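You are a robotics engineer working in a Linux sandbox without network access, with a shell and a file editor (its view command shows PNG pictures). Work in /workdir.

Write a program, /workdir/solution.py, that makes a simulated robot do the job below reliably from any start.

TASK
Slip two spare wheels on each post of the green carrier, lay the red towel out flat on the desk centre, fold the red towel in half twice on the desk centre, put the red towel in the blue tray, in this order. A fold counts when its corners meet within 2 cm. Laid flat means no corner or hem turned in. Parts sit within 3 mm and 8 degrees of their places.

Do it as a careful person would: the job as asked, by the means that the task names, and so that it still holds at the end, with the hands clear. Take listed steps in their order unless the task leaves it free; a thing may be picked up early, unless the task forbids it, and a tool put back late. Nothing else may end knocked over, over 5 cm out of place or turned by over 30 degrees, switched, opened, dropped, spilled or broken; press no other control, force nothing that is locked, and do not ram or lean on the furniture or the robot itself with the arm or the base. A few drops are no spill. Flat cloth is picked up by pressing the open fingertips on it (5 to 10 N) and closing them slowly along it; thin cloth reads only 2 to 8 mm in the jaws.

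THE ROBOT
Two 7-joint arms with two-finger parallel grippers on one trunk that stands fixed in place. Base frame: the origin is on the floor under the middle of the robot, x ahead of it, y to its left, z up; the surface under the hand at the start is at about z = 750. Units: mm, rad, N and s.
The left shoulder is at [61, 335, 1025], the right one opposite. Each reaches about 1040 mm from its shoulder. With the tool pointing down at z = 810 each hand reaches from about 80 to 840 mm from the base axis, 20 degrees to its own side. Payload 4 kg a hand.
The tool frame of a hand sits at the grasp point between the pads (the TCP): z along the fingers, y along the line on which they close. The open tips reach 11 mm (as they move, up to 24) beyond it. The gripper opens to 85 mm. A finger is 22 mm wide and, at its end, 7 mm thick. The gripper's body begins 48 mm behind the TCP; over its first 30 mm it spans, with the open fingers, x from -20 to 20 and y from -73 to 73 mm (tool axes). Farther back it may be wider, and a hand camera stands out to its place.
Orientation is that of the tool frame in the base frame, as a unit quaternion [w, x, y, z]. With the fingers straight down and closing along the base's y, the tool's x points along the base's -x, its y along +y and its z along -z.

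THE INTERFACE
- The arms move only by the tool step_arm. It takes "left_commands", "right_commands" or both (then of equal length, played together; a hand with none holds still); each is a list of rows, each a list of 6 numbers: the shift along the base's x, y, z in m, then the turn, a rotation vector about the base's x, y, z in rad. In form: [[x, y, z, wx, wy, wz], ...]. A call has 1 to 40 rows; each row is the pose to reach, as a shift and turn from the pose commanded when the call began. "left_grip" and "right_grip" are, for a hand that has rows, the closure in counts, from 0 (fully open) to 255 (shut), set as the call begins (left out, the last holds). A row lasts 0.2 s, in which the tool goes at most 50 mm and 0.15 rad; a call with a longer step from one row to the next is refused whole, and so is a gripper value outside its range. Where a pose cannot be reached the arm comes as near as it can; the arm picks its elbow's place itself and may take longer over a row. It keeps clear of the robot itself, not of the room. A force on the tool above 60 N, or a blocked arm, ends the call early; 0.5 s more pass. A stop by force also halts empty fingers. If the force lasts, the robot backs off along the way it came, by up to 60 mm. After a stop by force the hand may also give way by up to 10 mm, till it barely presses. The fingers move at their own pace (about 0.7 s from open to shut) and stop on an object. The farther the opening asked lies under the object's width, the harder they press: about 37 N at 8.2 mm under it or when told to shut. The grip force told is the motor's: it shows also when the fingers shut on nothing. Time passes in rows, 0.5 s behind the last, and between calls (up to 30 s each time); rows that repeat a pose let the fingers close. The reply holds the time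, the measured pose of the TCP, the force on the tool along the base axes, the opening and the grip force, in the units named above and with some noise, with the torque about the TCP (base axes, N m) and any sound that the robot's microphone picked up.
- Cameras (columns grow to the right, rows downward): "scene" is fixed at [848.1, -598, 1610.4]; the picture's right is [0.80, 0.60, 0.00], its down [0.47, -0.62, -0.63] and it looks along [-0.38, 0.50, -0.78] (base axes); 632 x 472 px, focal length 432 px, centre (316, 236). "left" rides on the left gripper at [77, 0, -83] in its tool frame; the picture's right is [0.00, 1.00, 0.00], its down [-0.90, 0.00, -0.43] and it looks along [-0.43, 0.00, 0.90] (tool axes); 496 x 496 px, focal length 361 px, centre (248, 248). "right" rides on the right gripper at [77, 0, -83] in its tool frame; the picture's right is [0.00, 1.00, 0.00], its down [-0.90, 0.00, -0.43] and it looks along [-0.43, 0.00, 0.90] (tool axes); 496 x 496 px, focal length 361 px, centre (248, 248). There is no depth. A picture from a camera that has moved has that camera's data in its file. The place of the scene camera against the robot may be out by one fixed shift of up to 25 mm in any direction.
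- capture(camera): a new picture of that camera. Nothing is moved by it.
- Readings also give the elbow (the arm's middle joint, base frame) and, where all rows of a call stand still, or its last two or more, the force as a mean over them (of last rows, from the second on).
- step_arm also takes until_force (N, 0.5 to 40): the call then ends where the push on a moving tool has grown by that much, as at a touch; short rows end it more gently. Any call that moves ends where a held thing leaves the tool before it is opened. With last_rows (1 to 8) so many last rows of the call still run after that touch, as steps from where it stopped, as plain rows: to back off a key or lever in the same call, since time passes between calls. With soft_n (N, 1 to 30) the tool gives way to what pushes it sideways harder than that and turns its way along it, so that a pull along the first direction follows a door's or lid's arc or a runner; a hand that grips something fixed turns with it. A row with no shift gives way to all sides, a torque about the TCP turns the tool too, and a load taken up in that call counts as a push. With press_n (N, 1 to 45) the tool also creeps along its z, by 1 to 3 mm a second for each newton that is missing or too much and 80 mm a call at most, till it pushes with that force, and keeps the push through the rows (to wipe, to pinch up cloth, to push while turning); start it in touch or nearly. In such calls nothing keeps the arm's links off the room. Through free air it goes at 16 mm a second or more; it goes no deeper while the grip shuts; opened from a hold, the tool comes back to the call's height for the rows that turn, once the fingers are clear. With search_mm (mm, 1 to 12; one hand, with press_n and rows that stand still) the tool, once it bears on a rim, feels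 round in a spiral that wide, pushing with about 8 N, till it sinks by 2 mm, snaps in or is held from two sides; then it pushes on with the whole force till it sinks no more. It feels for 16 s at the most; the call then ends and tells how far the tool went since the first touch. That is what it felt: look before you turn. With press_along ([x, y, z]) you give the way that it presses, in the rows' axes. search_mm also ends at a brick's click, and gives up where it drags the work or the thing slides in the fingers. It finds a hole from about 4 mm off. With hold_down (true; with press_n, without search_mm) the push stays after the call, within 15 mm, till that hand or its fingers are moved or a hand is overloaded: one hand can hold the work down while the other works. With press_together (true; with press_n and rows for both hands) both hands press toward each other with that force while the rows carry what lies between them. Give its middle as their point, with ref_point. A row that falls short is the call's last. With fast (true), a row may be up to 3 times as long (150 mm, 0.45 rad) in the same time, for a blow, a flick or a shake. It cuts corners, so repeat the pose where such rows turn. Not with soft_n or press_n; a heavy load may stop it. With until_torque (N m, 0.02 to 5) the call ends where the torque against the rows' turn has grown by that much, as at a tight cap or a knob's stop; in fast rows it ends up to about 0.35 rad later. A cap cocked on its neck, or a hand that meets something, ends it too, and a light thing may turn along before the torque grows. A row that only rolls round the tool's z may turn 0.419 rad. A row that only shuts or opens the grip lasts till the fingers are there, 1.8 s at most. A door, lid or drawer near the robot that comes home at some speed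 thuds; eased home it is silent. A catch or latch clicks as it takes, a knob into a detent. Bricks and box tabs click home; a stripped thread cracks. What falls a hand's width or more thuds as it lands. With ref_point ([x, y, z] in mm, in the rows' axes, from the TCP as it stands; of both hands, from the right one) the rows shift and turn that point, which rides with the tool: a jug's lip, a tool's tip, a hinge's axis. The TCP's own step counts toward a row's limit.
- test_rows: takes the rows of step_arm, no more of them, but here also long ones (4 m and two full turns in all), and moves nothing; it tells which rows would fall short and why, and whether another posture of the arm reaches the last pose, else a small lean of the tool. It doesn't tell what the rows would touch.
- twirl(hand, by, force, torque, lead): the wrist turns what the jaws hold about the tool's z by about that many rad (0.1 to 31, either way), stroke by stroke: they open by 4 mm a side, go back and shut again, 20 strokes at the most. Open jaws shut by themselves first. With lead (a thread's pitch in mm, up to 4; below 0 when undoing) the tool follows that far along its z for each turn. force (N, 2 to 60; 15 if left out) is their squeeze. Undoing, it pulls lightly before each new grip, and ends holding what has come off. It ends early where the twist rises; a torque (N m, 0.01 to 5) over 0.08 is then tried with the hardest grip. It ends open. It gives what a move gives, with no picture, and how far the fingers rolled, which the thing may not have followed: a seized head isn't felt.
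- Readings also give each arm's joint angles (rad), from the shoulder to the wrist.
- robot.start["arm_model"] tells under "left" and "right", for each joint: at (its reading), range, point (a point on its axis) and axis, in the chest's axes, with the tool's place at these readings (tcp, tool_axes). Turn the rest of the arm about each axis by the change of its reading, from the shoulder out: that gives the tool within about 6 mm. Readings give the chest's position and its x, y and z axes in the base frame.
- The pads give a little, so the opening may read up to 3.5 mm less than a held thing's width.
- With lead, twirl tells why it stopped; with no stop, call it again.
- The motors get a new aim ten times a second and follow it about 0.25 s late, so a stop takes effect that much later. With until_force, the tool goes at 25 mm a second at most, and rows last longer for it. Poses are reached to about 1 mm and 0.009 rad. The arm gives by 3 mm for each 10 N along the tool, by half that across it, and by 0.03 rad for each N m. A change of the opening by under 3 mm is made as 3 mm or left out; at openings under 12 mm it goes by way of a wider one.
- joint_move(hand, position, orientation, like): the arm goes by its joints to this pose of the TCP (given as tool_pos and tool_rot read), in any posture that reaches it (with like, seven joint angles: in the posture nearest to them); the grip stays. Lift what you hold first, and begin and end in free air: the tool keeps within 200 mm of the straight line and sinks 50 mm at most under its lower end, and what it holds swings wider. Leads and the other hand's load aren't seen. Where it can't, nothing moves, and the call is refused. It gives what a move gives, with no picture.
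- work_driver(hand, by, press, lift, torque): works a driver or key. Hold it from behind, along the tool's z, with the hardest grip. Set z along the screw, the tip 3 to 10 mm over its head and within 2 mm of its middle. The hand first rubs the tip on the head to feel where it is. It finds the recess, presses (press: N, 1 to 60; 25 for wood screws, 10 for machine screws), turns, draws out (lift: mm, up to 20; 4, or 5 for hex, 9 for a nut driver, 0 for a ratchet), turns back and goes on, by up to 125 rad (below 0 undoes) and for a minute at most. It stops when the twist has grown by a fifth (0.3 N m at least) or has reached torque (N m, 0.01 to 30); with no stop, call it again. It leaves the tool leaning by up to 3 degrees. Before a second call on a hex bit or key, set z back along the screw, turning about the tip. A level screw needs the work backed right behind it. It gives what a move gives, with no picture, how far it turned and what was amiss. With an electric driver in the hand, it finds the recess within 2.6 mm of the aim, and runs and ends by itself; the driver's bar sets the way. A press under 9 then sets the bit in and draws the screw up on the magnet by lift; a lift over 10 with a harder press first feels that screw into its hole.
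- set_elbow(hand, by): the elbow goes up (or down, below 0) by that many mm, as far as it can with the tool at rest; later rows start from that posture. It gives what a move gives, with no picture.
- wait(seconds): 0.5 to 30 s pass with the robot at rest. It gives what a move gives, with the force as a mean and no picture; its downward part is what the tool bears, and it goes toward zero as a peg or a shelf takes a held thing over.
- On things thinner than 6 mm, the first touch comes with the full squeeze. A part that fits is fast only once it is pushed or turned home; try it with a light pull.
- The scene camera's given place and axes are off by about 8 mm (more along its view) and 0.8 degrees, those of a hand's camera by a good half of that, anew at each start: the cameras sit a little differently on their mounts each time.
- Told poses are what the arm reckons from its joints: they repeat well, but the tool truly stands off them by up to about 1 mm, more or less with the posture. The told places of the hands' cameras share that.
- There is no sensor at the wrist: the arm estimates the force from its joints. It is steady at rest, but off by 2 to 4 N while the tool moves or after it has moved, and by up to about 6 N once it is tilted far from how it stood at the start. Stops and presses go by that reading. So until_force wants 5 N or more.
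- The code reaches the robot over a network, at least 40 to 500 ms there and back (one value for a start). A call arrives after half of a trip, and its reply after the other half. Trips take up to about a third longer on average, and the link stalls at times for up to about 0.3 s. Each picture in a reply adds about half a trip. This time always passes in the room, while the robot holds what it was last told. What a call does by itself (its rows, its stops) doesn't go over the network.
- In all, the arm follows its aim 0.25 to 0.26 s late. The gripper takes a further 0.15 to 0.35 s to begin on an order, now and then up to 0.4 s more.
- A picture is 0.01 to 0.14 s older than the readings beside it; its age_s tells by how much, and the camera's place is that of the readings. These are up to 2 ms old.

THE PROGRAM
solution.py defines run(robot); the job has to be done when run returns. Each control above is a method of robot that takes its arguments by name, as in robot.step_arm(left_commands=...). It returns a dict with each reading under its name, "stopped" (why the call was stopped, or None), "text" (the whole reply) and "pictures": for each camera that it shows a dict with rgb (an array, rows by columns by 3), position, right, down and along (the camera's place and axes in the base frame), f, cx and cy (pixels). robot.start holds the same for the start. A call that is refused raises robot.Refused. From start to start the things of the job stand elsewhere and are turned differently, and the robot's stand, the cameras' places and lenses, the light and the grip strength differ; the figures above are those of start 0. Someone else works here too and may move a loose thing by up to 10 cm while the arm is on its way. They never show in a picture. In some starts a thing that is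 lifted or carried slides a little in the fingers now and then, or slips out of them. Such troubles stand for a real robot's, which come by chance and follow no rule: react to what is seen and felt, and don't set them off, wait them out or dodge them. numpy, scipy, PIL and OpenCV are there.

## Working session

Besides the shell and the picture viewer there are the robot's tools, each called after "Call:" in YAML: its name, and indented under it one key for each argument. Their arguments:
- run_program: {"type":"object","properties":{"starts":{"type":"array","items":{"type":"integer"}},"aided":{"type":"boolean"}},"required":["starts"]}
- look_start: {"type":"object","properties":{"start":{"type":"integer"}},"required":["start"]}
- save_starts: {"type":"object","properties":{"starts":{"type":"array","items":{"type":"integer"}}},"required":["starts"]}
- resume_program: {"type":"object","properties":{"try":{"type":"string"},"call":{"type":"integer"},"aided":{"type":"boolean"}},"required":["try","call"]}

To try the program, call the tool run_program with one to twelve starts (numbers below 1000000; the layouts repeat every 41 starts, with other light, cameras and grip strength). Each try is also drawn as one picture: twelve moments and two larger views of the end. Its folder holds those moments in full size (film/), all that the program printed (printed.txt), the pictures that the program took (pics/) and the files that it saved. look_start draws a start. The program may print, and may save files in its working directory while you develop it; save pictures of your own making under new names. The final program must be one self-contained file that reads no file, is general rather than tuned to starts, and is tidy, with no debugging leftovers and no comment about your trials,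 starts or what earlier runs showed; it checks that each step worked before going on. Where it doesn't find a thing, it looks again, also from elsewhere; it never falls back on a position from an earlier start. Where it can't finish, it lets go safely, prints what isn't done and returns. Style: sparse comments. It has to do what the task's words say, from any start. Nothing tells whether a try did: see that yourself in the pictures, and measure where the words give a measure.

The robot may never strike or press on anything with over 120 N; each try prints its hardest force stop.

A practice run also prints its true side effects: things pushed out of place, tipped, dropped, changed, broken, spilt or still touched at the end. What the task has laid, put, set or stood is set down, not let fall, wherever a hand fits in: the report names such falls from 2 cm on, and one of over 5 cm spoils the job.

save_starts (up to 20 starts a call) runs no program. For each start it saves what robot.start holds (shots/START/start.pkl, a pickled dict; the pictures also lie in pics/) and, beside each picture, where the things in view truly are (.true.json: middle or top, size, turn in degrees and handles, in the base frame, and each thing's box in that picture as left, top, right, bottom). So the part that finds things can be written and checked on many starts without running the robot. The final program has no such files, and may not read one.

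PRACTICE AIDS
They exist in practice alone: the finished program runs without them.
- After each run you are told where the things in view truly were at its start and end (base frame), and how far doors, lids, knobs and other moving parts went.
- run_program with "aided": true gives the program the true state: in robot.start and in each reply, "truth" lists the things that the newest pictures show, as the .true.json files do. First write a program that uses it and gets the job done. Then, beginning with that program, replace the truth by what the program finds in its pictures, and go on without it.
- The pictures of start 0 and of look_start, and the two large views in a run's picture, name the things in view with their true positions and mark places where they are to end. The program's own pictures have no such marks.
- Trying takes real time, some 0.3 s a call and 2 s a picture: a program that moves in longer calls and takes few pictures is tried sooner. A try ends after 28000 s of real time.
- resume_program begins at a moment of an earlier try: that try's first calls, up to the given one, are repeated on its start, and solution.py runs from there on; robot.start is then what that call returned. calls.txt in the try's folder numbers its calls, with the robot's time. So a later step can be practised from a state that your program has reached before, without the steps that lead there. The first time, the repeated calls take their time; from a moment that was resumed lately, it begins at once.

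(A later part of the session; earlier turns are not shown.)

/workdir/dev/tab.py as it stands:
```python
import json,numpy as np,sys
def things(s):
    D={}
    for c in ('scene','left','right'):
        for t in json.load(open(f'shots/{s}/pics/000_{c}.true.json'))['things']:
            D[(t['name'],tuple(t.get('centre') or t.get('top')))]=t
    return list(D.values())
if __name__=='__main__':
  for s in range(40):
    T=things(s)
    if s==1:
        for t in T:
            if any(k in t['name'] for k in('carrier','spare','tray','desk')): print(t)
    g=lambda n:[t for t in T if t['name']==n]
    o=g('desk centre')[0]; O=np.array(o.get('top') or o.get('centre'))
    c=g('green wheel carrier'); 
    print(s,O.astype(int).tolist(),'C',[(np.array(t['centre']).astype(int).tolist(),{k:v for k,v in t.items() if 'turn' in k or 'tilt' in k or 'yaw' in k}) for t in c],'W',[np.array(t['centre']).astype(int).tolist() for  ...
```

```bash
cd /workdir && cat src/30_cloth.py src/40_rig.py
```

```text
# ---------------------------------------------------------------- desk, tray and towel in pictures

HEM, SIDE = 280., 390.
TRAY = np.array([260., 200.])


def disc(radius):
    return cv2.getStructuringElement(cv2.MORPH_ELLIPSE, (2 * int(radius) + 1,) * 2)


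def largest_patch(mask):
    outlines = cv2.findContours(mask.astype(np.uint8), cv2.RETR_EXTERNAL, cv2.CHAIN_APPROX_NONE)[0]
    return max(outlines, key=cv2.contourArea)[:, 0] if outlines else np.zeros((0, 2), np.int32)


def fit_line(points):
    line = cv2.fitLine(np.asarray(points, np.float32), cv2.DIST_HUBER, 0, .01, .01).ravel().astype(float)
    return line[2:], line[:2]


def meet(first, second):
    (p, a), (q, b) = first, second
    return p + a * cross2(q - p, b) / (cross2(a, b) or 1e-9)


def front_edge(view, middle):
    """A point on the desk's front edge and the direction away from the robot, or None."""
    plan = Plan(middle, 480, 2.)
    seen = cv2.erode(plan.warp(view, view.clear, DESK), disc(4)) > 0
    blue = cv2.GaussianBlur(plan.warp(view, view.rgb[..., 2], DESK), (0, 0), 1)
    top = largest_patch(cv2.morphologyEx((seen & (blue > .6 * np.percentile(blue[seen], 70))).astype(np.uint8), cv2.MORPH_OPEN, disc(3)))
    points = plan.places(top[ndimage.binary_erosion(seen, iterations=3)[top[:, 1], top[:, 0]]])
    best = 60, None, None
    for away in toward(np.arange(-80, 81, .5) + heading(middle)):
        depth = points @ away
        near = depth < np.percentile(plan.places(top) @ away, .5) + 5
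        if near.sum() > best[0]:
            best = near.sum(), near, away
    if best[1] is None:
        return None
    point, along = fit_line(points[best[1]])
    return point, left_of(along) * np.sign(left_of(along) @ best[2])


def spot_tray(view):
    """The tray's middle and long direction, or None unless it is wholly in view."""
    red, green, blue = cv2.split(cv2.GaussianBlur(view.rgb.astype(np.float32), (0, 0), 1))
    mask = cv2.morphologyEx((blue - red > .12 * blue + 4).astype(np.uint8), cv2.MORPH_OPEN, disc(1))
    for outline in cv2.findContours(mask, cv2.RETR_EXTERNAL, cv2.CHAIN_APPROX_NONE)[0]:
        if len(outline) > 150:
            middle, (a, b), angle = cv2.minAreaRect(view.on_level(outline[:, 0], DESK + 28)[:, :2].astype(np.float32))
            if np.all(abs([max(a, b), min(a, b)] - TRAY - 10) < 25):
                return np.array(middle), toward(angle + 90 * (a < b))
    return None


def redness(view):
    red, green, blue = cv2.split(cv2.GaussianBlur(view.rgb.astype(np.float32), (0, 0), .6))
    return (red - green) / (red + 12) - .8 * np.maximum(green - blue, 0) / (red + 12)


class Towel:
    """The towel's outline on the desk, counter-clockwise in steps of 2 mm, and its stripes."""

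    def __init__(self, view, middle, level=DESK + 3):
        self.plan = plan = Plan(middle, 420, 1.)
        red = plan.warp(view, redness(view), level) > .27
        red = cv2.morphologyEx(red.astype(np.uint8), cv2.MORPH_OPEN, disc(2))
        outline = largest_patch(cv2.morphologyEx(red, cv2.MORPH_CLOSE, disc(17)))
        self.mask = cv2.fillPoly(np.zeros_like(red), [outline], 1) if len(outline) else 0 * red
        self.area = float(self.mask.sum())
        self.found = self.area > 6000
        if not self.found:
            return
        self.light = plan.warp(view, view.rgb[..., 0], level).astype(np.float32)
        green = plan.warp(view, view.rgb[..., 1], level)
        stripes = (self.mask > red) & (green > 1.5 * np.median(green[red > 0]))
        self.stripes = cv2.morphologyEx(stripes.astype(np.uint8), cv2.MORPH_OPEN, disc(3))
        self.whole = not (cv2.dilate(self.mask, disc(4)) > plan.warp(view, view.clear, level)).any()
        self.middle = plan.places(np.argwhere(self.mask).mean(0)[::-1])
        points = ndimage.gaussian_filter1d(plan.places(outline), 1.5, axis=0, mode='wrap')
        if cross2(points, np.roll(points, -1, 0)).sum() < 0:
            points = points[::-1]
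        run = np.append(0, np.cumsum(norm(np.diff(points, axis=0))))
        self.outline = np.stack([np.interp(np.arange(0, run[-1], 2), run, p) for p in points.T], 1)
        self.to_stripe = cv2.distanceTransform(1 - self.stripes, cv2.DIST_L2, 3)

    def value(self, image, places):
        return sample(image, self.plan.cells(places))

    def bend(self, span):
        """By how many degrees the outline turns left within span mm of each of its points."""
        back, ahead = self.outline - np.roll(self.outline, span // 2, 0), np.roll(self.outline, -span // 2, 0) - self.outline
        return np.degrees(np.arctan2(cross2(back, ahead), (back * ahead).sum(1)))

    def tips(self):
        """The outline's points that may be corners, each with a score of about 1 for a true one."""
        sharp, mid, wide = self.bend(8), self.bend(20), self.bend(44)
        peaks = np.flatnonzero((mid == ndimage.maximum_filter1d(mid, 21, mode='wrap')) & (mid > 22))
        shade = np.hypot(*np.gradient(cv2.GaussianBlur(np.log(self.light + 10), (0, 0), 1.5)))
        tips = []
        for i in peaks:
            point, edges = self.outline[i], unit(self.outline.take([i - 12, i + 12], 0, mode='wrap') - self.outline[i])
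            inward = unit(left_of(edges[1] - edges[0]))
            patch = point + (np.arange(14, 46, 4)[:, None, None] * toward(heading(inward) + np.arange(-24, 25, 8))).reshape(-1, 2)
            traits = np.array([sharp.take(range(i - 2, i + 3), mode='wrap').max(), mid[i], wide[i],
                               self.value(self.to_stripe, point[None])[0], 100 * self.value(shade, patch).mean()])
            score = (np.clip((traits[0] - 25) / 35, 0, 1) + 2 * np.exp(-((traits[1] - 85) / 30) ** 2) + np.exp(-((traits[2] - 88) / 30) ** 2)
                     + np.clip((traits[3] - 20) / 40, 0, 1) + np.clip(1.5 - traits[4] / 1.5, 0, 1)) / 6
            tips.append(Tip(i, point, inward, score, traits))
        return tips

    def hem_score(self, a, b):
        """How much the outline from tip a to tip b looks like a short hem."""
        way = self.outline.take(range(a.index, b.index + len(self.outline) * (b.index < a.index)), 0, mode='wrap')
        length, gap = 2 * len(way), self.value(self.to_stripe, way)
        return (np.interp(length, [100, 200, 255, 295, 340, 420], [0, .6, 1, 1, .4, 0])
                * np.interp(np.percentile(gap, 5), [3, 15, 50], [.15, .6, 1]))

    def quad(self):
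        """The four corners, counter-clockwise, of the straight sides that fit the outline best."""
        corners = cv2.boxPoints(cv2.minAreaRect(self.outline.astype(np.float32))).astype(float)
        if cross2(corners[1] - corners[0], corners[2] - corners[1]) < 0:
            corners = corners[::-1]
        for _ in range(2):
            sides = np.roll(corners, -1, 0) - corners
            nearest = abs(cross2(unit(sides), self.outline[:, None] - corners)).argmin(1)
            if np.bincount(nearest, minlength=4).min() < 10:
                break
            lines = [fit_line(self.outline[nearest == k]) for k in range(4)]
            corners = np.array([meet(lines[k - 1], lines[k]) for k in range(4)])
        return corners

    def corner_near(self, guess, ahead, back):
        """Where the edges that run from about guess in these two directions meet."""
        lines = []
        for along in (ahead, back):
            offset = self.outline - guess
            on = (abs(offset @ along - 34) < 26) & (abs(cross2(along, offset)) < 16)
            if on.sum() < 8:
                return guess
            point, direction = fit_line(self.outline[on])
            lines.append((point, direction if abs(direction @ along) > .95 else along))
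        return meet(*lines)

    def corners(self):
        quad = self.quad()
        return np.array([self.corner_near(quad[k], unit(quad[(k + 1) % 4] - quad[k]), unit(quad[k - 1] - quad[k])) for k in range(4)])

    def flaws(self):
        """How far the towel is from lying flat: 1 or less counts as flat."""
        corners = self.corners()
        sides = np.sort(norm(np.roll(corners, -1, 0) - corners))
        missing = [norm(self.outline - corner).min() for corner in corners]
        LOG('flaws', sides, missing, self.area / (HEM * SIDE))
        return max(abs(sides - [HEM, HEM, SIDE, SIDE]).max() / 16, max(missing) / 7, (1 - self.area / (HEM * SIDE)) / .05)


Tip = namedtuple('Tip', 'index point inward score traits')


# ---------------------------------------------------------------- arms

FAR, NEAR = 695., 300.


def pointing(side, tilt=0.):
    """Fingers down, the camera toward the heading side, the fingers tilted toward it."""
    return Rot.from_euler('ZYX', [side, -tilt, 180], degrees=True)


def bearing(hand, point):
    return heading(np.asarray(point)[:2] - SHOULDER[hand][:2])


def wrist(place, turn):
    return place - 310 * turn.apply(UP)


def stretch(hand, place, turn):
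    return float(norm(wrist(place, turn) - SHOULDER[hand]))


def lean_and_side(hand, place, turn):
    """A turn as lean and camera heading, counted so that the camera never swings past the shoulder."""
    lean = swing(-UP, turn.apply(UP))
    side, away = heading((lean.inv() * turn).apply([1, 0, 0])), bearing(hand, wrist(place, turn))
    return np.append(lean.as_rotvec(), np.radians(away + (side - away + 180) % 360 - 180))


def viewpoint(hand, target, distance, side, tilt=25., above=0.):
    """The pose within reach, with about this tilt, that shows the target so many degrees above the picture's middle."""
    poses, sight = [], Rot.from_euler('y', above, degrees=True).apply(LENS_ALONG)
    for t in range(-15, 81 - int(above), 2):
        turn = pointing(side, t)
        place = target - turn.apply(LENS_AT + distance * sight)
        place = place + turn.apply(sight) * max(0, DESK + 125 - place[2]) / turn.apply(sight)[2]
        reach = stretch(hand, place, turn)
        poses.append((abs(t - tilt) + 5 * max(reach - FAR, NEAR + 20 - reach, 0), place, turn))
    return min(poses, key=lambda p: p[0])[1:]


class Rig:
    """The robot, with moves to absolute poses and corrected cameras."""

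    def __init__(self, robot):
        self.robot, self.state = robot, dict(robot.start)
        self.errors = {camera: np.zeros(6) for camera in (*HANDS, 'scene')}

    def call(self, name, **arguments):
        reply = getattr(self.robot, name)(**arguments)
        self.state.update(reply)
        LOG('  stop', self.state['clock'], reply['stopped'][:110]) if reply.get('stopped') else None
        LOG('  SHORT', self.state['clock'], [l[:200] for l in reply['text'].split('\n') if 'reach' in l]) if 'reach' in reply['text'] else None
        return reply

    def place(self, hand):
        return np.array(self.state[hand + '_tool_pos'], float)

    def turn(self, hand):
        return Rot.from_quat(np.roll(self.state[hand + '_tool_rot'], -1))

    def pose(self, hand):
        return self.place(hand), self.turn(hand)

    def opening(self, hand):
        return float(self.state[hand + '_width'])

    def rows(self, ways, pace, hold):
        rows, last = {hand: [] for hand in ways}, {hand: self.pose(hand) for hand in ways}
        for goals in zip(*ways.values()):
            legs, n = {}, 1
            for hand, (place, turn) in zip(ways, goals):
                a, b = lean_and_side(hand, *last[hand]), lean_and_side(hand, place, turn)
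                if abs(b[3] - a[3]) > 5.7:
                    b[3] -= np.sign(b[3] - a[3]) * 2 * np.pi
                legs[hand] = np.append(last[hand][0], a), np.append(place, b)
                n = max(n, norm(place - last[hand][0]) / pace, (norm(b[:3] - a[:3]) + abs(b[3] - a[3])) / .135)
                last[hand] = place, turn
            for hand, (a, b) in legs.items():
                for x in np.linspace(a, b, int(np.ceil(n)) + 1)[1:]:
                    rows[hand].append((x[:3], Rot.from_rotvec(x[3:6]) * pointing(np.degrees(x[6]))))
        return {hand: way + way[-1:] * hold for hand, way in rows.items()}

    def follow(self, ways, pace=40., hold=0, grip=None, **options):
        """Lead each hand through its list of poses. Returns why the move was stopped, or None."""
        rows, start = self.rows(ways, pace, hold), {hand: self.pose(hand) for hand in ways}
        while any(rows.values()):
            steps = {hand: np.array([[*(p - start[hand][0]) / 1000, *(r * start[hand][1].inv()).as_rotvec()]
                                     for p, r in way[:40]]) for hand, way in rows.items()}
            n = min(np.append(norm(s[:, 3:]) > 2.9, True).argmax() for s in steps.values())
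            orders = {hand + '_commands': s[:n].tolist() for hand, s in steps.items()}
            for hand in ways:
                opening = grip.get(hand) if isinstance(grip, dict) else grip
                if opening is not None:
                    orders[hand + '_grip'] = int(np.interp(opening, [0, 45.6, 85.2], [228, 120, 0])) if opening else 255
            stopped = self.call('step_arm', **orders, **options).get('stopped')
            if stopped:
                return stopped
            start, rows = {hand: way[n - 1] for hand, way in rows.items()}, {hand: way[n:] for hand, way in rows.items()}
        return None

    def move(self, goals, **options):
        return self.follow({hand: [pose] for hand, pose in goals.items()}, **options)

    def shift(self, shifts, **options):
        return self.move({hand: (self.place(hand) + by, self.turn(hand)) for hand, by in shifts.items()}, **options)

    def stay(self, hands, **options):
        return self.shift({hand: 0 for hand in hands}, **options)

    def settle(self, goals, within=.8, **options):
        """Move, and correct till the hands are there."""
        for _ in range(4):
            stopped = self.move(goals, hold=1, **options)
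            if stopped or all(norm(self.place(h) - p) < within and (self.turn(h) * r.inv()).magnitude() < .02 for h, (p, r) in goals.items()):
                return stopped
        return None

    def repose(self, hand, place, turn):
        """Go to a pose with the elbow up and the wrist in the middle of its range."""
        base = np.radians(bearing(hand, wrist(place, turn))) * (1 if hand == 'right' else -1)
        try:
            self.call('joint_move', hand=hand, position=place.tolist(), orientation=np.roll(turn.as_quat(), 1).tolist(),
                      like=[float(base), .6, 0., 1.4, 0., 1.2, 0.])
        except self.robot.Refused:
            self.move({hand: (place, turn)})

    def look(self, camera):
        """A picture, taken with the camera at rest."""
        for _ in range(5):
            before = self.pose(camera) if camera in HANDS else None
            picture = self.call('capture', camera=camera)['pictures'][camera]
            if before is None or (norm(self.place(camera) - before[0]) < .45 and (self.turn(camera) * before[1].inv()).magnitude() < .004):
                break
        view = View(picture, self.errors[camera])
        if camera in HANDS:
            view.hide_fingers(*self.pose(camera), self.opening(camera))
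        LOG('  look', camera, self.state['clock'], [(t['own_corners'], t['lies_open'], t['top_z']) for t in self.state.get('truth', []) if t['name'] == 'red towel'])
        return view

    def look_from(self, hand, pose, **options):
        self.move({hand: pose}, hold=2, **options)
        return self.look(hand)

    def calibrate(self, hand, middle, trusted=()):
        away, views = bearing(hand, middle), []
        for distance, side, tilt, aside in ((380, 0, 25, 0), (300, -65, 25, -40), (260, 0, 25, -90), (260, 0, 5, 0),
                                            (260, 0, 45, 0), (260, 0, 25, 90), (300, 65, 25, 40)):
            pose = viewpoint(hand, middle + at(aside * toward(away + 90), 0), distance, away + side, tilt)
            if stretch(hand, *pose) < FAR + 15:
                views.append(self.look_from(hand, pose))
        for anchors in (trusted, ()):
            error = mount_error(views, middle, anchors) if len(views) > 2 else None
            if error is not None:
                self.errors[hand] = error
                break
        LOG('calibrated', hand, len(views), self.errors[hand][:3], np.degrees(self.errors[hand][3:]))


def parking(hand):
    side = 1 if hand == 'left' else -1
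    return np.array([430., 480. * side, 1080.]), pointing(20 * side, 10)
```

```bash
cd /workdir && cat src/50_wheels.py; cat dev/t_tw.py dev/load.py dev/r_wheels.py
```

```text
# ---------------------------------------------------------------- wheels onto the posts

WHEEL_OPENING = 64.
HAND_BOXES = np.array([[[-11, 30, -22], [11, 41, 19]], [[-20, 30, -48], [20, 68, -22]], [[-38, 0, -120], [100, 73, -48]]])


class Mounting:
    hand = 'right'

    def __init__(self, rig):
        self.rig, self.carrier, self.middle = rig, None, None

    def locate(self):
        """Find the carrier, and calibrate the camera on the things round it."""
        rig = self.rig
        pictures = rig.robot.start['pictures']
        views = (View(pictures[camera]) for camera in ('right', 'scene', 'left') if camera in pictures)
        sweep = (rig.look_from(self.hand, viewpoint(self.hand, at(SHOULDER[self.hand][:2] + 520 * toward(a), DESK), 480, a))
                 for a in (0, -35, -70, 25))
        for view in itertools.chain(views, sweep):
            self.carrier = spot_carrier(view)
            if self.carrier:
                break
        else:
            raise GiveUp('the carrier was not found')
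        near = [w.top for w in spot_wheels(view) if norm(w.top - self.carrier.top) < 280]
        self.middle = at(np.mean([self.carrier.top, *near], 0), DESK + 12)
        rig.repose(self.hand, *viewpoint(self.hand, self.middle, 380, bearing(self.hand, self.middle)))
        rig.calibrate(self.hand, self.middle)

    def overviews(self):
        away = bearing(self.hand, self.middle)
        for distance, aside in ((380, 0), (480, 0), (420, 160), (420, -160)):
            target = self.middle + at(aside * toward(away + 90) + (distance - 380) * -.5 * toward(away), 0)
            yield self.rig.look_from(self.hand, viewpoint(self.hand, target, distance, away))

    def loose_wheels(self, view):
        wheels = [w.refined([view]) for w in spot_wheels(view)]
        return [w for w in wheels if w and abs(w.top[2] - DESK - 30) < 22 and w.has_bore(view)
                and all(norm((w.top - self.carrier.on_post(post, 24))[:2]) > 20 for post in (0, 1))]

    def see_carrier(self):
        """Measure the carrier and count its wheels from above, wherever it stands now."""
        known = self.carrier
        for distance, aside in ((250, 0), (250, 25), (400, 0), (250, 0), (260, -25), (480, 0), (250, 0), (230, 15)):
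            target = known.top + aside * known.across
            view = self.rig.look_from(self.hand, viewpoint(self.hand, target, distance, bearing(self.hand, target), 8, 17))
            spotted = spot_carrier(view, known)
            guesses = [known, spotted] if spotted else [known]
            if spotted and norm(spotted.top - known.top) > 12:
                guesses.reverse()
            found = next((c for guess in guesses for c in [guess.counted(view).refined([view])] if c), None)
            LOG('carrier', found and (found.load, found.top, found.axis, heading(found.along)), spotted and spotted.top)
            if found and distance < 300 and norm(found.top - target) < 40:
                self.carrier = found
                return
            known = found or spotted or known
        raise GiveUp('the carrier could not be seen clearly')

    def lean(self):
        """How far the fingers must tilt for the hand to reach both posts."""
        def reach(tilt):
            return max(stretch(self.hand, top, swing(UP, self.carrier.axis) * pointing(bearing(self.hand, top), tilt))
                       for top in (self.carrier.on_post(post, 100) for post in (0, 1)))
        return next((tilt for tilt in range(0, 30, 3) if reach(tilt) < FAR - 15), 30)

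    def grasp(self, wheel, others):
        """The pose for taking a wheel that leaves most room beside the fingers, and that room."""
        carrier, lean, away = self.carrier, self.lean(), bearing(self.hand, wheel.top)
        things = [w.circle(TYRE) for w in others] + [carrier.on_post(p, h)[None] for p in (0, 1) for h in range(0, 61, 6)]
        things += [carrier.upper_wheel(p).circle(TYRE) - d * UP for p in np.flatnonzero(carrier.load) for d in (0, 12, 24)]
        things += [np.linspace(a, b, 20) for a, b in itertools.combinations(carrier.corners()[::2], 2)]
        things, options = np.concatenate(things), []
        for side in range(-90, 91, 10):
            turn = swing(UP, wheel.axis) * pointing(away + side, lean)
            place = wheel.top - wheel.axis * (10 - 8 * np.sin(np.radians(lean))) - turn.apply(12 * UP)
            local = turn.inv().apply(things - place)
            local[:, 1] = abs(local[:, 1])
            room = norm(np.maximum(np.maximum(HAND_BOXES[:, :1] - local, local - HAND_BOXES[:, 1:]), 0)).min()
            reach = stretch(self.hand, place, turn)
            options.append((min(room, 9) - abs(side) / 60 - max(reach - FAR, NEAR - reach, 0) / 5, place, turn))
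        return max(options, key=lambda o: o[0])

    def pick(self):
        """Take a loose wheel. Returns it in the tool's frame, or None."""
        rig, hand = self.rig, self.hand
        wheels = next((found for view in self.overviews() for found in [self.loose_wheels(view)] if found), None)
        if not wheels:
            raise GiveUp('no loose wheel was found')
        wheel = max(wheels, key=lambda w: self.grasp(w, [o for o in wheels if o is not w])[0] - norm(w.top - self.carrier.top) / 100)
        others = [Wheel(at(w.top, DESK + 31), w.axis) for w in wheels if w is not wheel]
        first = rig.look_from(hand, viewpoint(hand, wheel.top, 210, bearing(hand, wheel.top)), grip=WHEEL_OPENING)
        wheel = next((w for w in self.loose_wheels(first) if norm((w.top - wheel.top)[:2]) < 15), None)
        if not wheel:
            return None
        _, place, turn = self.grasp(wheel, others)
        rig.settle({hand: (place + 62 * wheel.axis, turn)})
        second = rig.look(hand)
        seen = wheel.refined([second])
        if not seen or norm(seen.top - wheel.top) > 7:
            return None
        wheel = seen.refined([first, second]) or seen
        _, place, turn = self.grasp(wheel, others)
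        rig.settle({hand: (place + 30 * wheel.axis, turn)}, pace=20)
        seen = wheel.refined([rig.look(hand)])
        LOG('wheel', wheel.top, wheel.tilt, seen and (seen.top - wheel.top), 'lean', self.lean())
        if seen and norm(seen.top - wheel.top) < 4 and not rig.move({hand: (place, turn)}, pace=5, until_force=12):
            rig.stay([hand], grip=0)
            LOG('grip', rig.opening(hand))
            if 44 < rig.opening(hand) < 53:
                held = Wheel(rig.turn(hand).inv().apply(wheel.top - rig.place(hand)), rig.turn(hand).inv().apply(wheel.axis))
                rig.shift({hand: 15 * wheel.axis}, pace=8)
                rig.shift({hand: 85 * UP}, pace=25)
                return held
            rig.stay([hand], grip=WHEEL_OPENING)
        rig.shift({hand: 70 * wheel.axis}, pace=20)
        return None

    def in_hand(self, held, view):
        """How the wheel sits in the fingers now, or None if it is gone."""
        place, turn = self.rig.pose(self.hand)
        if self.rig.opening(self.hand) < 20:
            return None
        guess = Wheel(place + turn.apply(held.top), turn.apply(held.axis))
        for wheel in [guess] + [w for w in spot_wheels(view, guess.top[2]) if norm(w.top - guess.top) < 35]:
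            seen = wheel.refined([view])
            if seen:
                return Wheel(turn.inv().apply(seen.top - place), turn.inv().apply(seen.axis))
        return None

    def over_post(self, held, height):
        """The pose that has the held wheel's upper face on the post's axis at this height."""
        top = self.carrier.on_post(np.argmin(self.carrier.load), height + LIP)
        turn = pointing(bearing(self.hand, top), self.lean())
        turn = swing(turn.apply(held.axis), self.carrier.axis) * turn
        return top - turn.apply(held.top), turn

    def line_up(self, held):
        """Bring the wheel just over the post. Returns how it is held, or None if it was lost."""
        rig, hand = self.rig, self.hand
        for _ in range(4):
            self.see_carrier()
            for gap in (25, 7, 7):
                if rig.opening(hand) < 20:
                    return None
                rig.settle({hand: self.over_post(held, POST_HIGH + WHEEL_HIGH + gap)}, within=.5, pace=25 if gap > 10 else 8)
                view, before = rig.look(hand), held
                held = self.in_hand(held, view)
                LOG('held', gap, held and (held.top, held.axis, held.top - before.top))
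                if not held:
                    return None
                if not self.carrier.stands(view):
                    LOG('carrier moved')
                    break
                if gap < 10 and norm(held.top - before.top) < 1 and between(held.axis, before.axis) < 2:
                    return held
            rig.shift({hand: 25 * UP})
        return held

    def slip_on(self, held):
        """Lower the wheel along the post and let go. Returns False if it did not find the post."""
        rig, hand, axis = self.rig, self.hand, self.carrier.axis
        seat, turn = self.over_post(held, WHEEL_HIGH * (min(self.carrier.load) + 1))
        start = rig.place(hand)
        rig.move({hand: (seat - 3 * axis, turn)}, pace=5, until_force=9)
        LOG('down', (rig.place(hand) - seat) @ axis, rig.state['right_ft_force'], rig.state['stopped'])
        if (rig.place(hand) - seat) @ axis > 3:
            rig.stay([hand], press_n=10, search_mm=4, press_along=(-axis).tolist(), hold=3)
            LOG('search', (rig.place(hand) - seat) @ axis, rig.state['text'][-300:])
        if (start - rig.place(hand)) @ axis < 20 and rig.opening(hand) > 20:
            rig.shift({hand: 30 * axis}, pace=10)
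            return False
        if (rig.place(hand) - seat) @ axis > 3:
            rig.move({hand: (rig.place(hand) - ((rig.place(hand) - seat) @ axis + 3) * axis, turn)}, pace=5, until_force=14, soft_n=5)
        rig.stay([hand], grip=WHEEL_OPENING)
        rig.shift({hand: 85 * axis}, pace=15)
        return True

    def run(self):
        self.locate()
        for _ in range(14):
            self.see_carrier()
            if self.carrier.load == (2, 2):
                return
            held = self.pick()
            for _ in range(4):
                held = held and self.line_up(held)
                if not held or self.slip_on(held):
                    break
        raise GiveUp('not all four wheels are on the posts')


from load import *
ims=[]
for s in (1,5,11,13,14,23):
    T=things(s); tw=[t for t in T if t['name']=='red towel'][0]; O=[t for t in T if t['name']=='desk centre'][0]; tr=[t for t in T if t['name']=='pit tray'][0]
    e=np.load(f'/workdir/dev/mount{s}.npy')
    v=hview(pics(f'023_start{s}','right')[9],e)
    m=np.array(tw['centre'][:2]); t0=time.time(); t=Towel(v,m); t0=time.time()-t0
    fe=front_edge(v,m)
    print(s,'%.2fs'%t0,t.whole,t.area,None if fe is None else ((np.array(O['top'][:2])-fe[0])@fe[1],heading(fe[1])),spot_tray(v),tr['top'],tr['yaw'])
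    ims.append(drawtowel(v,t,tw['own_corners'],200))
    for f in pics(f'023_start{s}','left')[1:2]:
        v=hview(f); print('   ',spot_tray(v)); ims.append(drawtowel(v,Towel(v,m),tw['own_corners'],200))
tile(ims,4,sc=1.1)
import json,glob,cv2,numpy as np,sys,os,time
np.set_printoptions(precision=2,suppress=True,linewidth=200)
def lib(*parts):
    ns={}
    for f in sorted(glob.glob('/workdir/src/*.py')):
        exec(compile(open(f).read(),f,'exec'),ns)
    return ns
globals().update({k:v for k,v in lib().items() if not k.startswith('__')})
def pic(f):
    d=json.load(open(f[:-4]+'.json')); d['rgb']=cv2.imread(f)[...,::-1]; return d
def pics(run,cam): return sorted(glob.glob(f'/workdir/runs/{run}/pics/*_{cam}.png'))
sys.path.insert(0,'/workdir/dev')
from tab import things
def tile(ims,cols,out='/workdir/v/a.png',sc=1.):
    ims=[cv2.resize(i,None,fx=sc,fy=sc,interpolation=cv2.INTER_AREA if sc<1 else cv2.INTER_CUBIC) for i in ims]
    ims=[np.dstack([i]*3) if i.ndim==2 else i for i in ims]
    H=max(i.shape[0] for i in ims); W=max(i.shape[1] for i in ims)
    ims=[cv2.copyMakeBorder(np.ascontiguousarray(i),0,H-i.shape[0],0,W-i.shape[1],0) for i in ims]
    while len(ims)%cols: ims.append(ims[0]*0)
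    cv2.imwrite(out,np.vstack([np.hstack(ims[i:i+cols]) for i in range(0,len(ims),cols)])[...,::-1])
def toolpose(v):
    place,axes=v.told
    M=np.array([[0,1,0],[-.903,0,-.43],[-.43,0,.903]]).T
    R=Rot.from_matrix(axes@np.linalg.inv(M)); return place-R.apply(LENS_AT),R
def hview(f,e=np.zeros(6),w=85):
    v=View(pic(f),e); v.hide_fingers(*toolpose(v),w); return v
def drawtowel(v,t,truth=None,half=260,extra=()):
    im=t.plan.warp(v,v.rgb,753).copy(); P=lambda p:tuple(np.round(t.plan.cells(p)).astype(int))
    im[(t.plan.warp(v,v.clear,753)==0)]//=2
    if not t.found: return im
    cv2.polylines(im,[np.round(t.plan.cells(t.outline)).astype(np.int32)],True,(0,160,255),1)
    im[t.stripes>0]=(im[t.stripes>0]*[.6,1,1]).astype(np.uint8)
    for k in t.tips(): cv2.circle(im,P(k.point),int(2+10*k.score),(0,200,0),1)
    if truth is not None:
        for c in truth: cv2.circle(im,P(np.array(c)),4,(0,0,255),-1)
    for a,b,c in extra: cv2.line(im,P(a),P(b),c,2)
    c=np.round(t.plan.cells(t.middle)); im=cv2.getRectSubPix(im,(2*half,2*half),(float(c[0]),float(c[1])))
    return np.ascontiguousarray(im.transpose(1,0,2)[::-1,::-1])
def run(robot):
    rig = Rig(robot)
    rig.repose('left', *parking('left'))
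    m = Mounting(rig)
    try:
        m.run()
    except GiveUp as e:
        print('Not done:', e)
    print('END', m.carrier.load, rig.state['clock'])
```

```bash
cd /workdir && python dev/t_tw.py; cat dev/base1.py; echo ------; cat dev/e6.py; echo -----; cat dev/e11.py; ls dev runs | head -150
```

```text
1 0.16s True 34828.0 (np.float64(206.00000271010606), 2.5044780654876642e-06) None [604.0, 414.0, 754.0] -87.0
    None
5 0.12s True 30666.0 (np.float64(206.14613978960006), -44.77391276009019) (array([ 705.46, -218.42]), array([-0.7 ,  0.71])) [708.0, -215.0, 754.0] -135.0
11 0.11s True 28300.0 None (array([648.44, 396.33]), array([1.  , 0.05])) [650.0, 399.0, 754.0] -87.0
    (array([648.98, 393.7 ]), array([1.  , 0.05]))
13 0.12s True 36084.0 None None [647.0, 303.0, 754.0] -89.0
    (array([646.22, 303.97]), array([1.  , 0.03]))
14 0.12s True 29828.0 None None [495.0, 305.0, 754.0] -93.0
    None
23 0.11s True 32747.0 (np.float64(204.6657611203603), 0.6963489496539181) None [502.0, 247.0, 754.0] -83.0
    (array([502.36, 252.03]), array([0.99, 0.12]))
import time, pickle
import numpy as np, cv2
from scipy.spatial.transform import Rotation as Rot, Slerp
np.set_printoptions(precision=1,suppress=True,linewidth=200)
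Z=np.array([0,0,1.])
LR=('left','right')
SH={'left':np.array([61,335,1025.]),'right':np.array([61,-335,1025.])}
DOWN=Rot.from_quat([0,1,0,0])
def v3(p,z): return np.array([p[0],p[1],z],float)
def unit(v): v=np.asarray(v,float); return v/np.linalg.norm(v)
def down(yaw=180.,tilt=0.,roll=0.):
    "yaw in deg: 180 has the camera on the far side; tilt>0 points the fingers to the camera side"
    return Rot.from_euler('z',yaw,degrees=True)*Rot.from_euler('y',tilt,degrees=True)*Rot.from_euler('x',roll,degrees=True)*DOWN
def split(h,p,R):
    z=R.apply(Z); ax=np.cross(-Z,z); n=np.linalg.norm(ax)
    lean=ax/n*np.arctan2(n,-z[2]) if n>1e-9 else np.zeros(3)
    yaw=(Rot.from_rotvec(-lean)*R*DOWN.inv()).as_rotvec()[2]
    w=p-310*z-SH[h]; a=np.arctan2(w[1],w[0])
    return lean,a+(yaw-a)%(2*np.pi)
def join(lean,yaw): return Rot.from_rotvec(lean)*Rot.from_rotvec(Z*yaw)*DOWN
def reach(h,p,R): return np.linalg.norm(np.array(p)-310*R.apply(Z)-SH[h])
def counts(w): return int(np.clip(round(np.interp(w,[0,45.6,85.2],[228,120,0])),0,255)) if w>0 else 255
class B:
    def __init__(s,robot):
        s.r=robot; s.last=dict(robot.start); s.cmd={}
        for h in LR: s.sync(h)
    def sync(s,h): s.cmd[h]=(s.pos(h),s.rot(h))
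    def take(s,o):
        s.last.update(o); return o
    def pos(s,h): return np.array(s.last[h+'_tool_pos'],float)
    def rot(s,h):
        q=s.last[h+'_tool_rot']; return Rot.from_quat([q[1],q[2],q[3],q[0]])
    def path(s,ways,step=40.,turn=.135,grip={},hold=0,**kw):
        "ways: hand -> list of (pos, rot); the lists are of equal length"
        rows={h:[] for h in ways}; at={h:s.cmd[h] for h in ways}
        for i in range(len(next(iter(ways.values())))):
            D={}; n=1
            for h in ways:
                p,R=ways[h][i]; p0,R0=at[h]
                p=p0 if p is None else np.array(p,float); R=R0 if R is None else R
                l0,y0=split(h,p0,R0); l1,y1=split(h,p,R)
                if abs(y1-y0)>5.7: y1-=np.sign(y1-y0)*2*np.pi
                D[h]=(p-p0,l0,l1-l0,y0,y1-y0); n=max(n,int(np.ceil(np.linalg.norm(p-p0)/step-1e-6)),int(np.ceil((np.linalg.norm(l1-l0)+abs(y1-y0))/turn-1e-6)))
            for h,(d,l0,dl,y0,dy) in D.items():
                p0,R0=at[h]
                rows[h]+=[(p0+d*k/n,join(l0+dl*k/n,y0+dy*k/n)) for k in range(1,n+1)]; at[h]=rows[h][-1]
        for h in ways: rows[h]+=[rows[h][-1]]*hold
        while len(rows[h]):
            a={}; n=min(40,len(rows[h]))
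            for g in ways:
                p0,R0=s.cmd[g]
                while max(np.linalg.norm((R*R0.inv()).as_rotvec()) for p,R in rows[g][:n])>2.9: n-=1
            for g in ways:
                p0,R0=s.cmd[g]
                a[g+'_commands']=[[*map(float,(p-p0)/1000),*map(float,(R*R0.inv()).as_rotvec())] for p,R in rows[g][:n]]
                if g in grip: a[g+'_grip']=counts(grip[g])
                s.cmd[g]=rows[g][n-1]; rows[g]=rows[g][n:]
            t=time.time()
            o=s.take(s.r.step_arm(**a,**kw))
            err=max(np.linalg.norm(s.pos(g)-s.cmd[g][0]) for g in ways)
            print('move %.0fs clk %.1f err %.1f'%(time.time()-t,o['clock'],err),(o['stopped'] or '')[:110],*[(g[0],o[g+'_tool_pos'],o[g+'_ft_force'],o[g+'_width']) for g in ways])
            if err>14 and 'press_n' not in kw and not o['stopped']: print('   SHORT',[l for l in o['text'].split('\n') if not l.startswith(('left_','right_','chest','clock'))],[(o[g+'_joint angles'],o[g+'_elbow']) for g in ways])
            if o['stopped'] or 'press_n' in kw or err>14:
                for g in ways: s.sync(g)
                if o['stopped']: break
        return o
    def move(s,goals,**kw): return s.path({h:[g] for h,g in goals.items()},**kw)
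    def by(s,goals,**kw): return s.move({h:(s.cmd[h][0]+g,None) for h,g in goals.items()},**kw)
    def grip(s,g,**kw): return s.move({h:(None,None) for h in g},grip=g,**kw)
    def jm(s,h,p,R):
        p=np.array(p,float); w=p-310*R.apply(Z)-SH[h]; a=np.arctan2(w[1],w[0]); sg=-1 if h=='left' else 1
        like=[sg*a,.6,0,1.4,0,1.2,0]
        q=R.as_quat(); o=s.take(s.r.joint_move(hand=h,position=list(map(float,p)),orientation=[float(q[i]) for i in (3,0,1,2)],like=list(map(float,like)))); s.sync(h)
        print('jm',h,o['clock'],o[h+'_tool_pos'],o[h+'_joint angles'],np.round(like,2).tolist(),o['stopped']); return o
    def cap(s,c):
        o=s.take(s.r.capture(camera=c)); return o['pictures'][c]
    def towel(s,c='scene'):
        s.cap(c)
        for t in s.last.get('truth',[]):
            if t['name']=='red towel':
                C=np.array(t['own_corners']); print('TOWEL',t['own_corners'],'open',t['lies_open'],'top',t['top_z'],'sides',np.linalg.norm(C-np.roll(C,-1,0),axis=1),{k:v for k,v in t.items() if k not in('own_corners','lies_open','top_z','name','box','corners')}); return C
def tip(w): return np.interp(w,[0,20,45,65,85],[24,23.5,21,17,11])
def pinch(b,G,w=36,force=7.,z=750,high=90):
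    "G: hand -> (xy, R)"
    def tcp(p,R,zz): return v3(p,zz)-R.apply(Z)*tip(w)+Z*11*abs(R.apply([1,0,0])[2])
    b.move({h:(tcp(p,R,z+high),R) for h,(p,R) in G.items()},grip={h:w for h in G})
    b.move({h:(tcp(p,R,z+8),R) for h,(p,R) in G.items()})
    b.move({h:(None,None) for h in G},press_n=force,hold=4,press_along=[0,0,-1])
    b.move({h:(None,None) for h in G},press_n=force,hold=5,press_along=[0,0,-1],grip={h:0 for h in G})
def lean(R,dx=0,dy=0):
    "turn R so that the fingers point dx degrees toward +x and dy degrees toward +y"
    return Rot.from_rotvec(np.radians([dy,-dx,0]))*R
def overhead(b,x=560,y=-40):
    b.move({'left':([450,330,1000],down()),'right':([x,y,1100],down(180,25))},grip={'left':85,'right':85}); C=b.towel('right'); return C
def arc(P,E,R0,R1,h,H=120,z1=765,n=16):
    l0,y0=split(h,v3(P,775),R0); l1,y1=split(h,v3(E,775),R1); out=[]
    for t in np.linspace(0,1,n+1)[1:]:
        s=(1-np.cos(np.pi*t))/2; Rh=join(l0+(l1-l0)*s,y0+(y1-y0)*s)
        out.append((v3(P+(E-P)*s,757+(z1-757)*t+H*np.sin(np.pi*t))-Rh.apply(Z)*24,Rh))
    return out
def pinch2(b,G,w=36,force=7.,z=750,high=50):
    def tcp(p,R,zz): return v3(p,zz)-R.apply(Z)*tip(w)+Z*(11*abs(R.apply([1,0,0])[2])+(w/2+7)*abs(R.apply([0,1,0])[2]))
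    b.move({h:(tcp(p,R,z+high),R) for h,(p,R) in G.items()},grip={h:w for h in G})
    b.move({h:(tcp(p,R,z+6),R) for h,(p,R) in G.items()})
    b.move({h:(None,None) for h in G},press_n=force,hold=4,press_along=[0,0,-1])
    for h in G: b.cap(h)
    b.move({h:(None,None) for h in G},press_n=force,hold=5,press_along=[0,0,-1],grip={h:0 for h in G})
def pinch3(b,G,w=44,force=7.,z=750,high=50,steps=(32,20,0)):
    def tcp(p,R,zz): return v3(p,zz)-R.apply(Z)*tip(w)+Z*(11*abs(R.apply([1,0,0])[2])+(w/2+7)*abs(R.apply([0,1,0])[2]))
    b.move({h:(tcp(p,R,z+high),R) for h,(p,R) in G.items()},grip={h:w for h in G})
    b.move({h:(tcp(p,R,z+10),R) for h,(p,R) in G.items()},hold=1)
    b.move({h:(None,None) for h in G},press_n=force,hold=5,press_along=[0,0,-1])
    for s in steps: b.move({h:(None,None) for h in G},press_n=force,hold=1,press_along=[0,0,-1],grip={h:s for h in G})
def edge2(b,G,out,w=38,force=7.,steps=(30,22,15,0),thick=6.,z=750,high=45):
    ax=np.cross(v3(out,0),-Z)
    def pose(h,s): return Rot.from_rotvec(ax*np.arcsin(thick/(s+7)))*G[h][1]
    def tcp(p,R,zz): return v3(p,zz)-R.apply(Z)*tip(w)+Z*(11*abs(R.apply([1,0,0])[2])+(w/2+7)*abs(R.apply([0,1,0])[2]))
    b.move({h:(tcp(p,pose(h,w),z+high),pose(h,w)) for h,(p,R) in G.items()},grip={h:w for h in G})
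    b.move({h:(tcp(p,pose(h,w),z+5),pose(h,w)) for h,(p,R) in G.items()},hold=1)
    b.move({h:(None,None) for h in G},press_n=force,hold=5,press_along=[0,0,-1])
    for s in steps: b.move({h:(None,pose(h,max(s,13))) for h in G},press_n=force,hold=2,press_along=[0,0,-1],grip={h:s for h in G})
------
def run(robot):
    b=B(robot)
    C=b.towel('right')
    x1=(C[0][0]+C[3][0])/2; y1=(C[0][1]+C[3][1])/2; x2=(C[1][0]+C[2][0])/2; y2=(C[1][1]+C[2][1])/2
    R={'left':down(180,38),'right':down(180,25)}
    P={'left':np.array([x1-158,y1-16]),'right':np.array([x1-8,y1-16])}
    edge2(b,{h:(P[h],R[h]) for h in LR},[0,1])
    b.towel('left'); b.cap('right')
    R={h:b.rot(h) for h in LR}
    R1={'left':down(180,38),'right':down(180,15)}
    E={'left':np.array([x2-158,y2+40]),'right':np.array([x2-8,y2+40])}
    A={h:arc(P[h],E[h],R[h],R1[h],h,H=80,z1=778) for h in LR}
    b.path({h:A[h][:10] for h in LR},step=30); C=b.towel('left'); b.cap('right')
    y2=(C[1][1]+C[2][1])/2; x2=(C[1][0]+C[2][0])/2
    E={'left':np.array([x2-163,y2+28]),'right':np.array([x2-13,y2+28])}
    A={h:arc(P[h],E[h],R[h],R1[h],h,H=80,z1=778) for h in LR}
    b.path({h:A[h][10:] for h in LR},step=30); b.towel('right'); b.cap('left')
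    b.grip({'left':40,'right':40}); b.towel('right'); b.cap('left')
    b.by({h:[0,-15,60] for h in LR})
    C=overhead(b,520)
-----
def run(robot):
    b=B(robot)
    C=b.towel('right')
    h='left'; T=np.array([595.,316])
    S=np.array([620.,-17.])
    b.move({'right':([560,-260,900],down(270,55)),h:(v3(S,900),down())})
    P=S-[0,24]
    edge2(b,{h:(P,down(180,0))},[0,1],w=56,steps=(44,32,22,0),thick=10,high=60)
    b.towel('right'); b.cap('left')
    def at(p,z,l): 
        Q=lean(down(),0,-l); return (v3(p,750+z)-24*Q.apply(Z),Q)
    def go(*w,**k): b.path({h:[at(*q) for q in w]},**k)
    go((P+[0,30],60,25),(P+[0,60],170,40),step=25); b.towel('right'); b.cap('scene')
    go((T+[0,-75],175,45),step=30); b.towel('scene')
    go((T+[0,-70],130,45),(T+[0,-30],95,45),(T+[0,20],50,40),(T+[0,45],25,35),step=15,hold=2); b.towel('left')
    b.grip({h:35}); b.towel('left')
    b.by({h:[0,20,60]})
    b.move({h:(v3(T-[80,0],1050),down(180,25))},grip={h:85}); b.towel('left')
dev:
base0.py
base1.py
crop.py
e1.py
e10.py
e11.py
e12.py
e2.py
e3.py
e4.py
e5.py
e6.py
e7.py
e8.py
e9.py
heaps.py
load.py
m.py
mount1.npy
mount11.npy
mount13.npy
mount14.npy
mount23.npy
mount5.npy
r_wheels.py
sheet.py
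t_cal.py
t_car.py
t_st.py
t_tw.py
t_wh.py
tab.py

runs:
002_start1
004_start0
005_start2
006_start2
007_start2
008_start2
009_start2
010_start2
011_start2
012_start2
013_start2
014_start2
015_start2
016_start2
017_start2
018_start2
019_start2
020_start2
021_start2
022_start2
023_start1
023_start11
023_start13
023_start14
023_start23
023_start5
024_start1
024_start24
025_start1
025_start11
025_start14
025_start23
025_start24
025_start5
```

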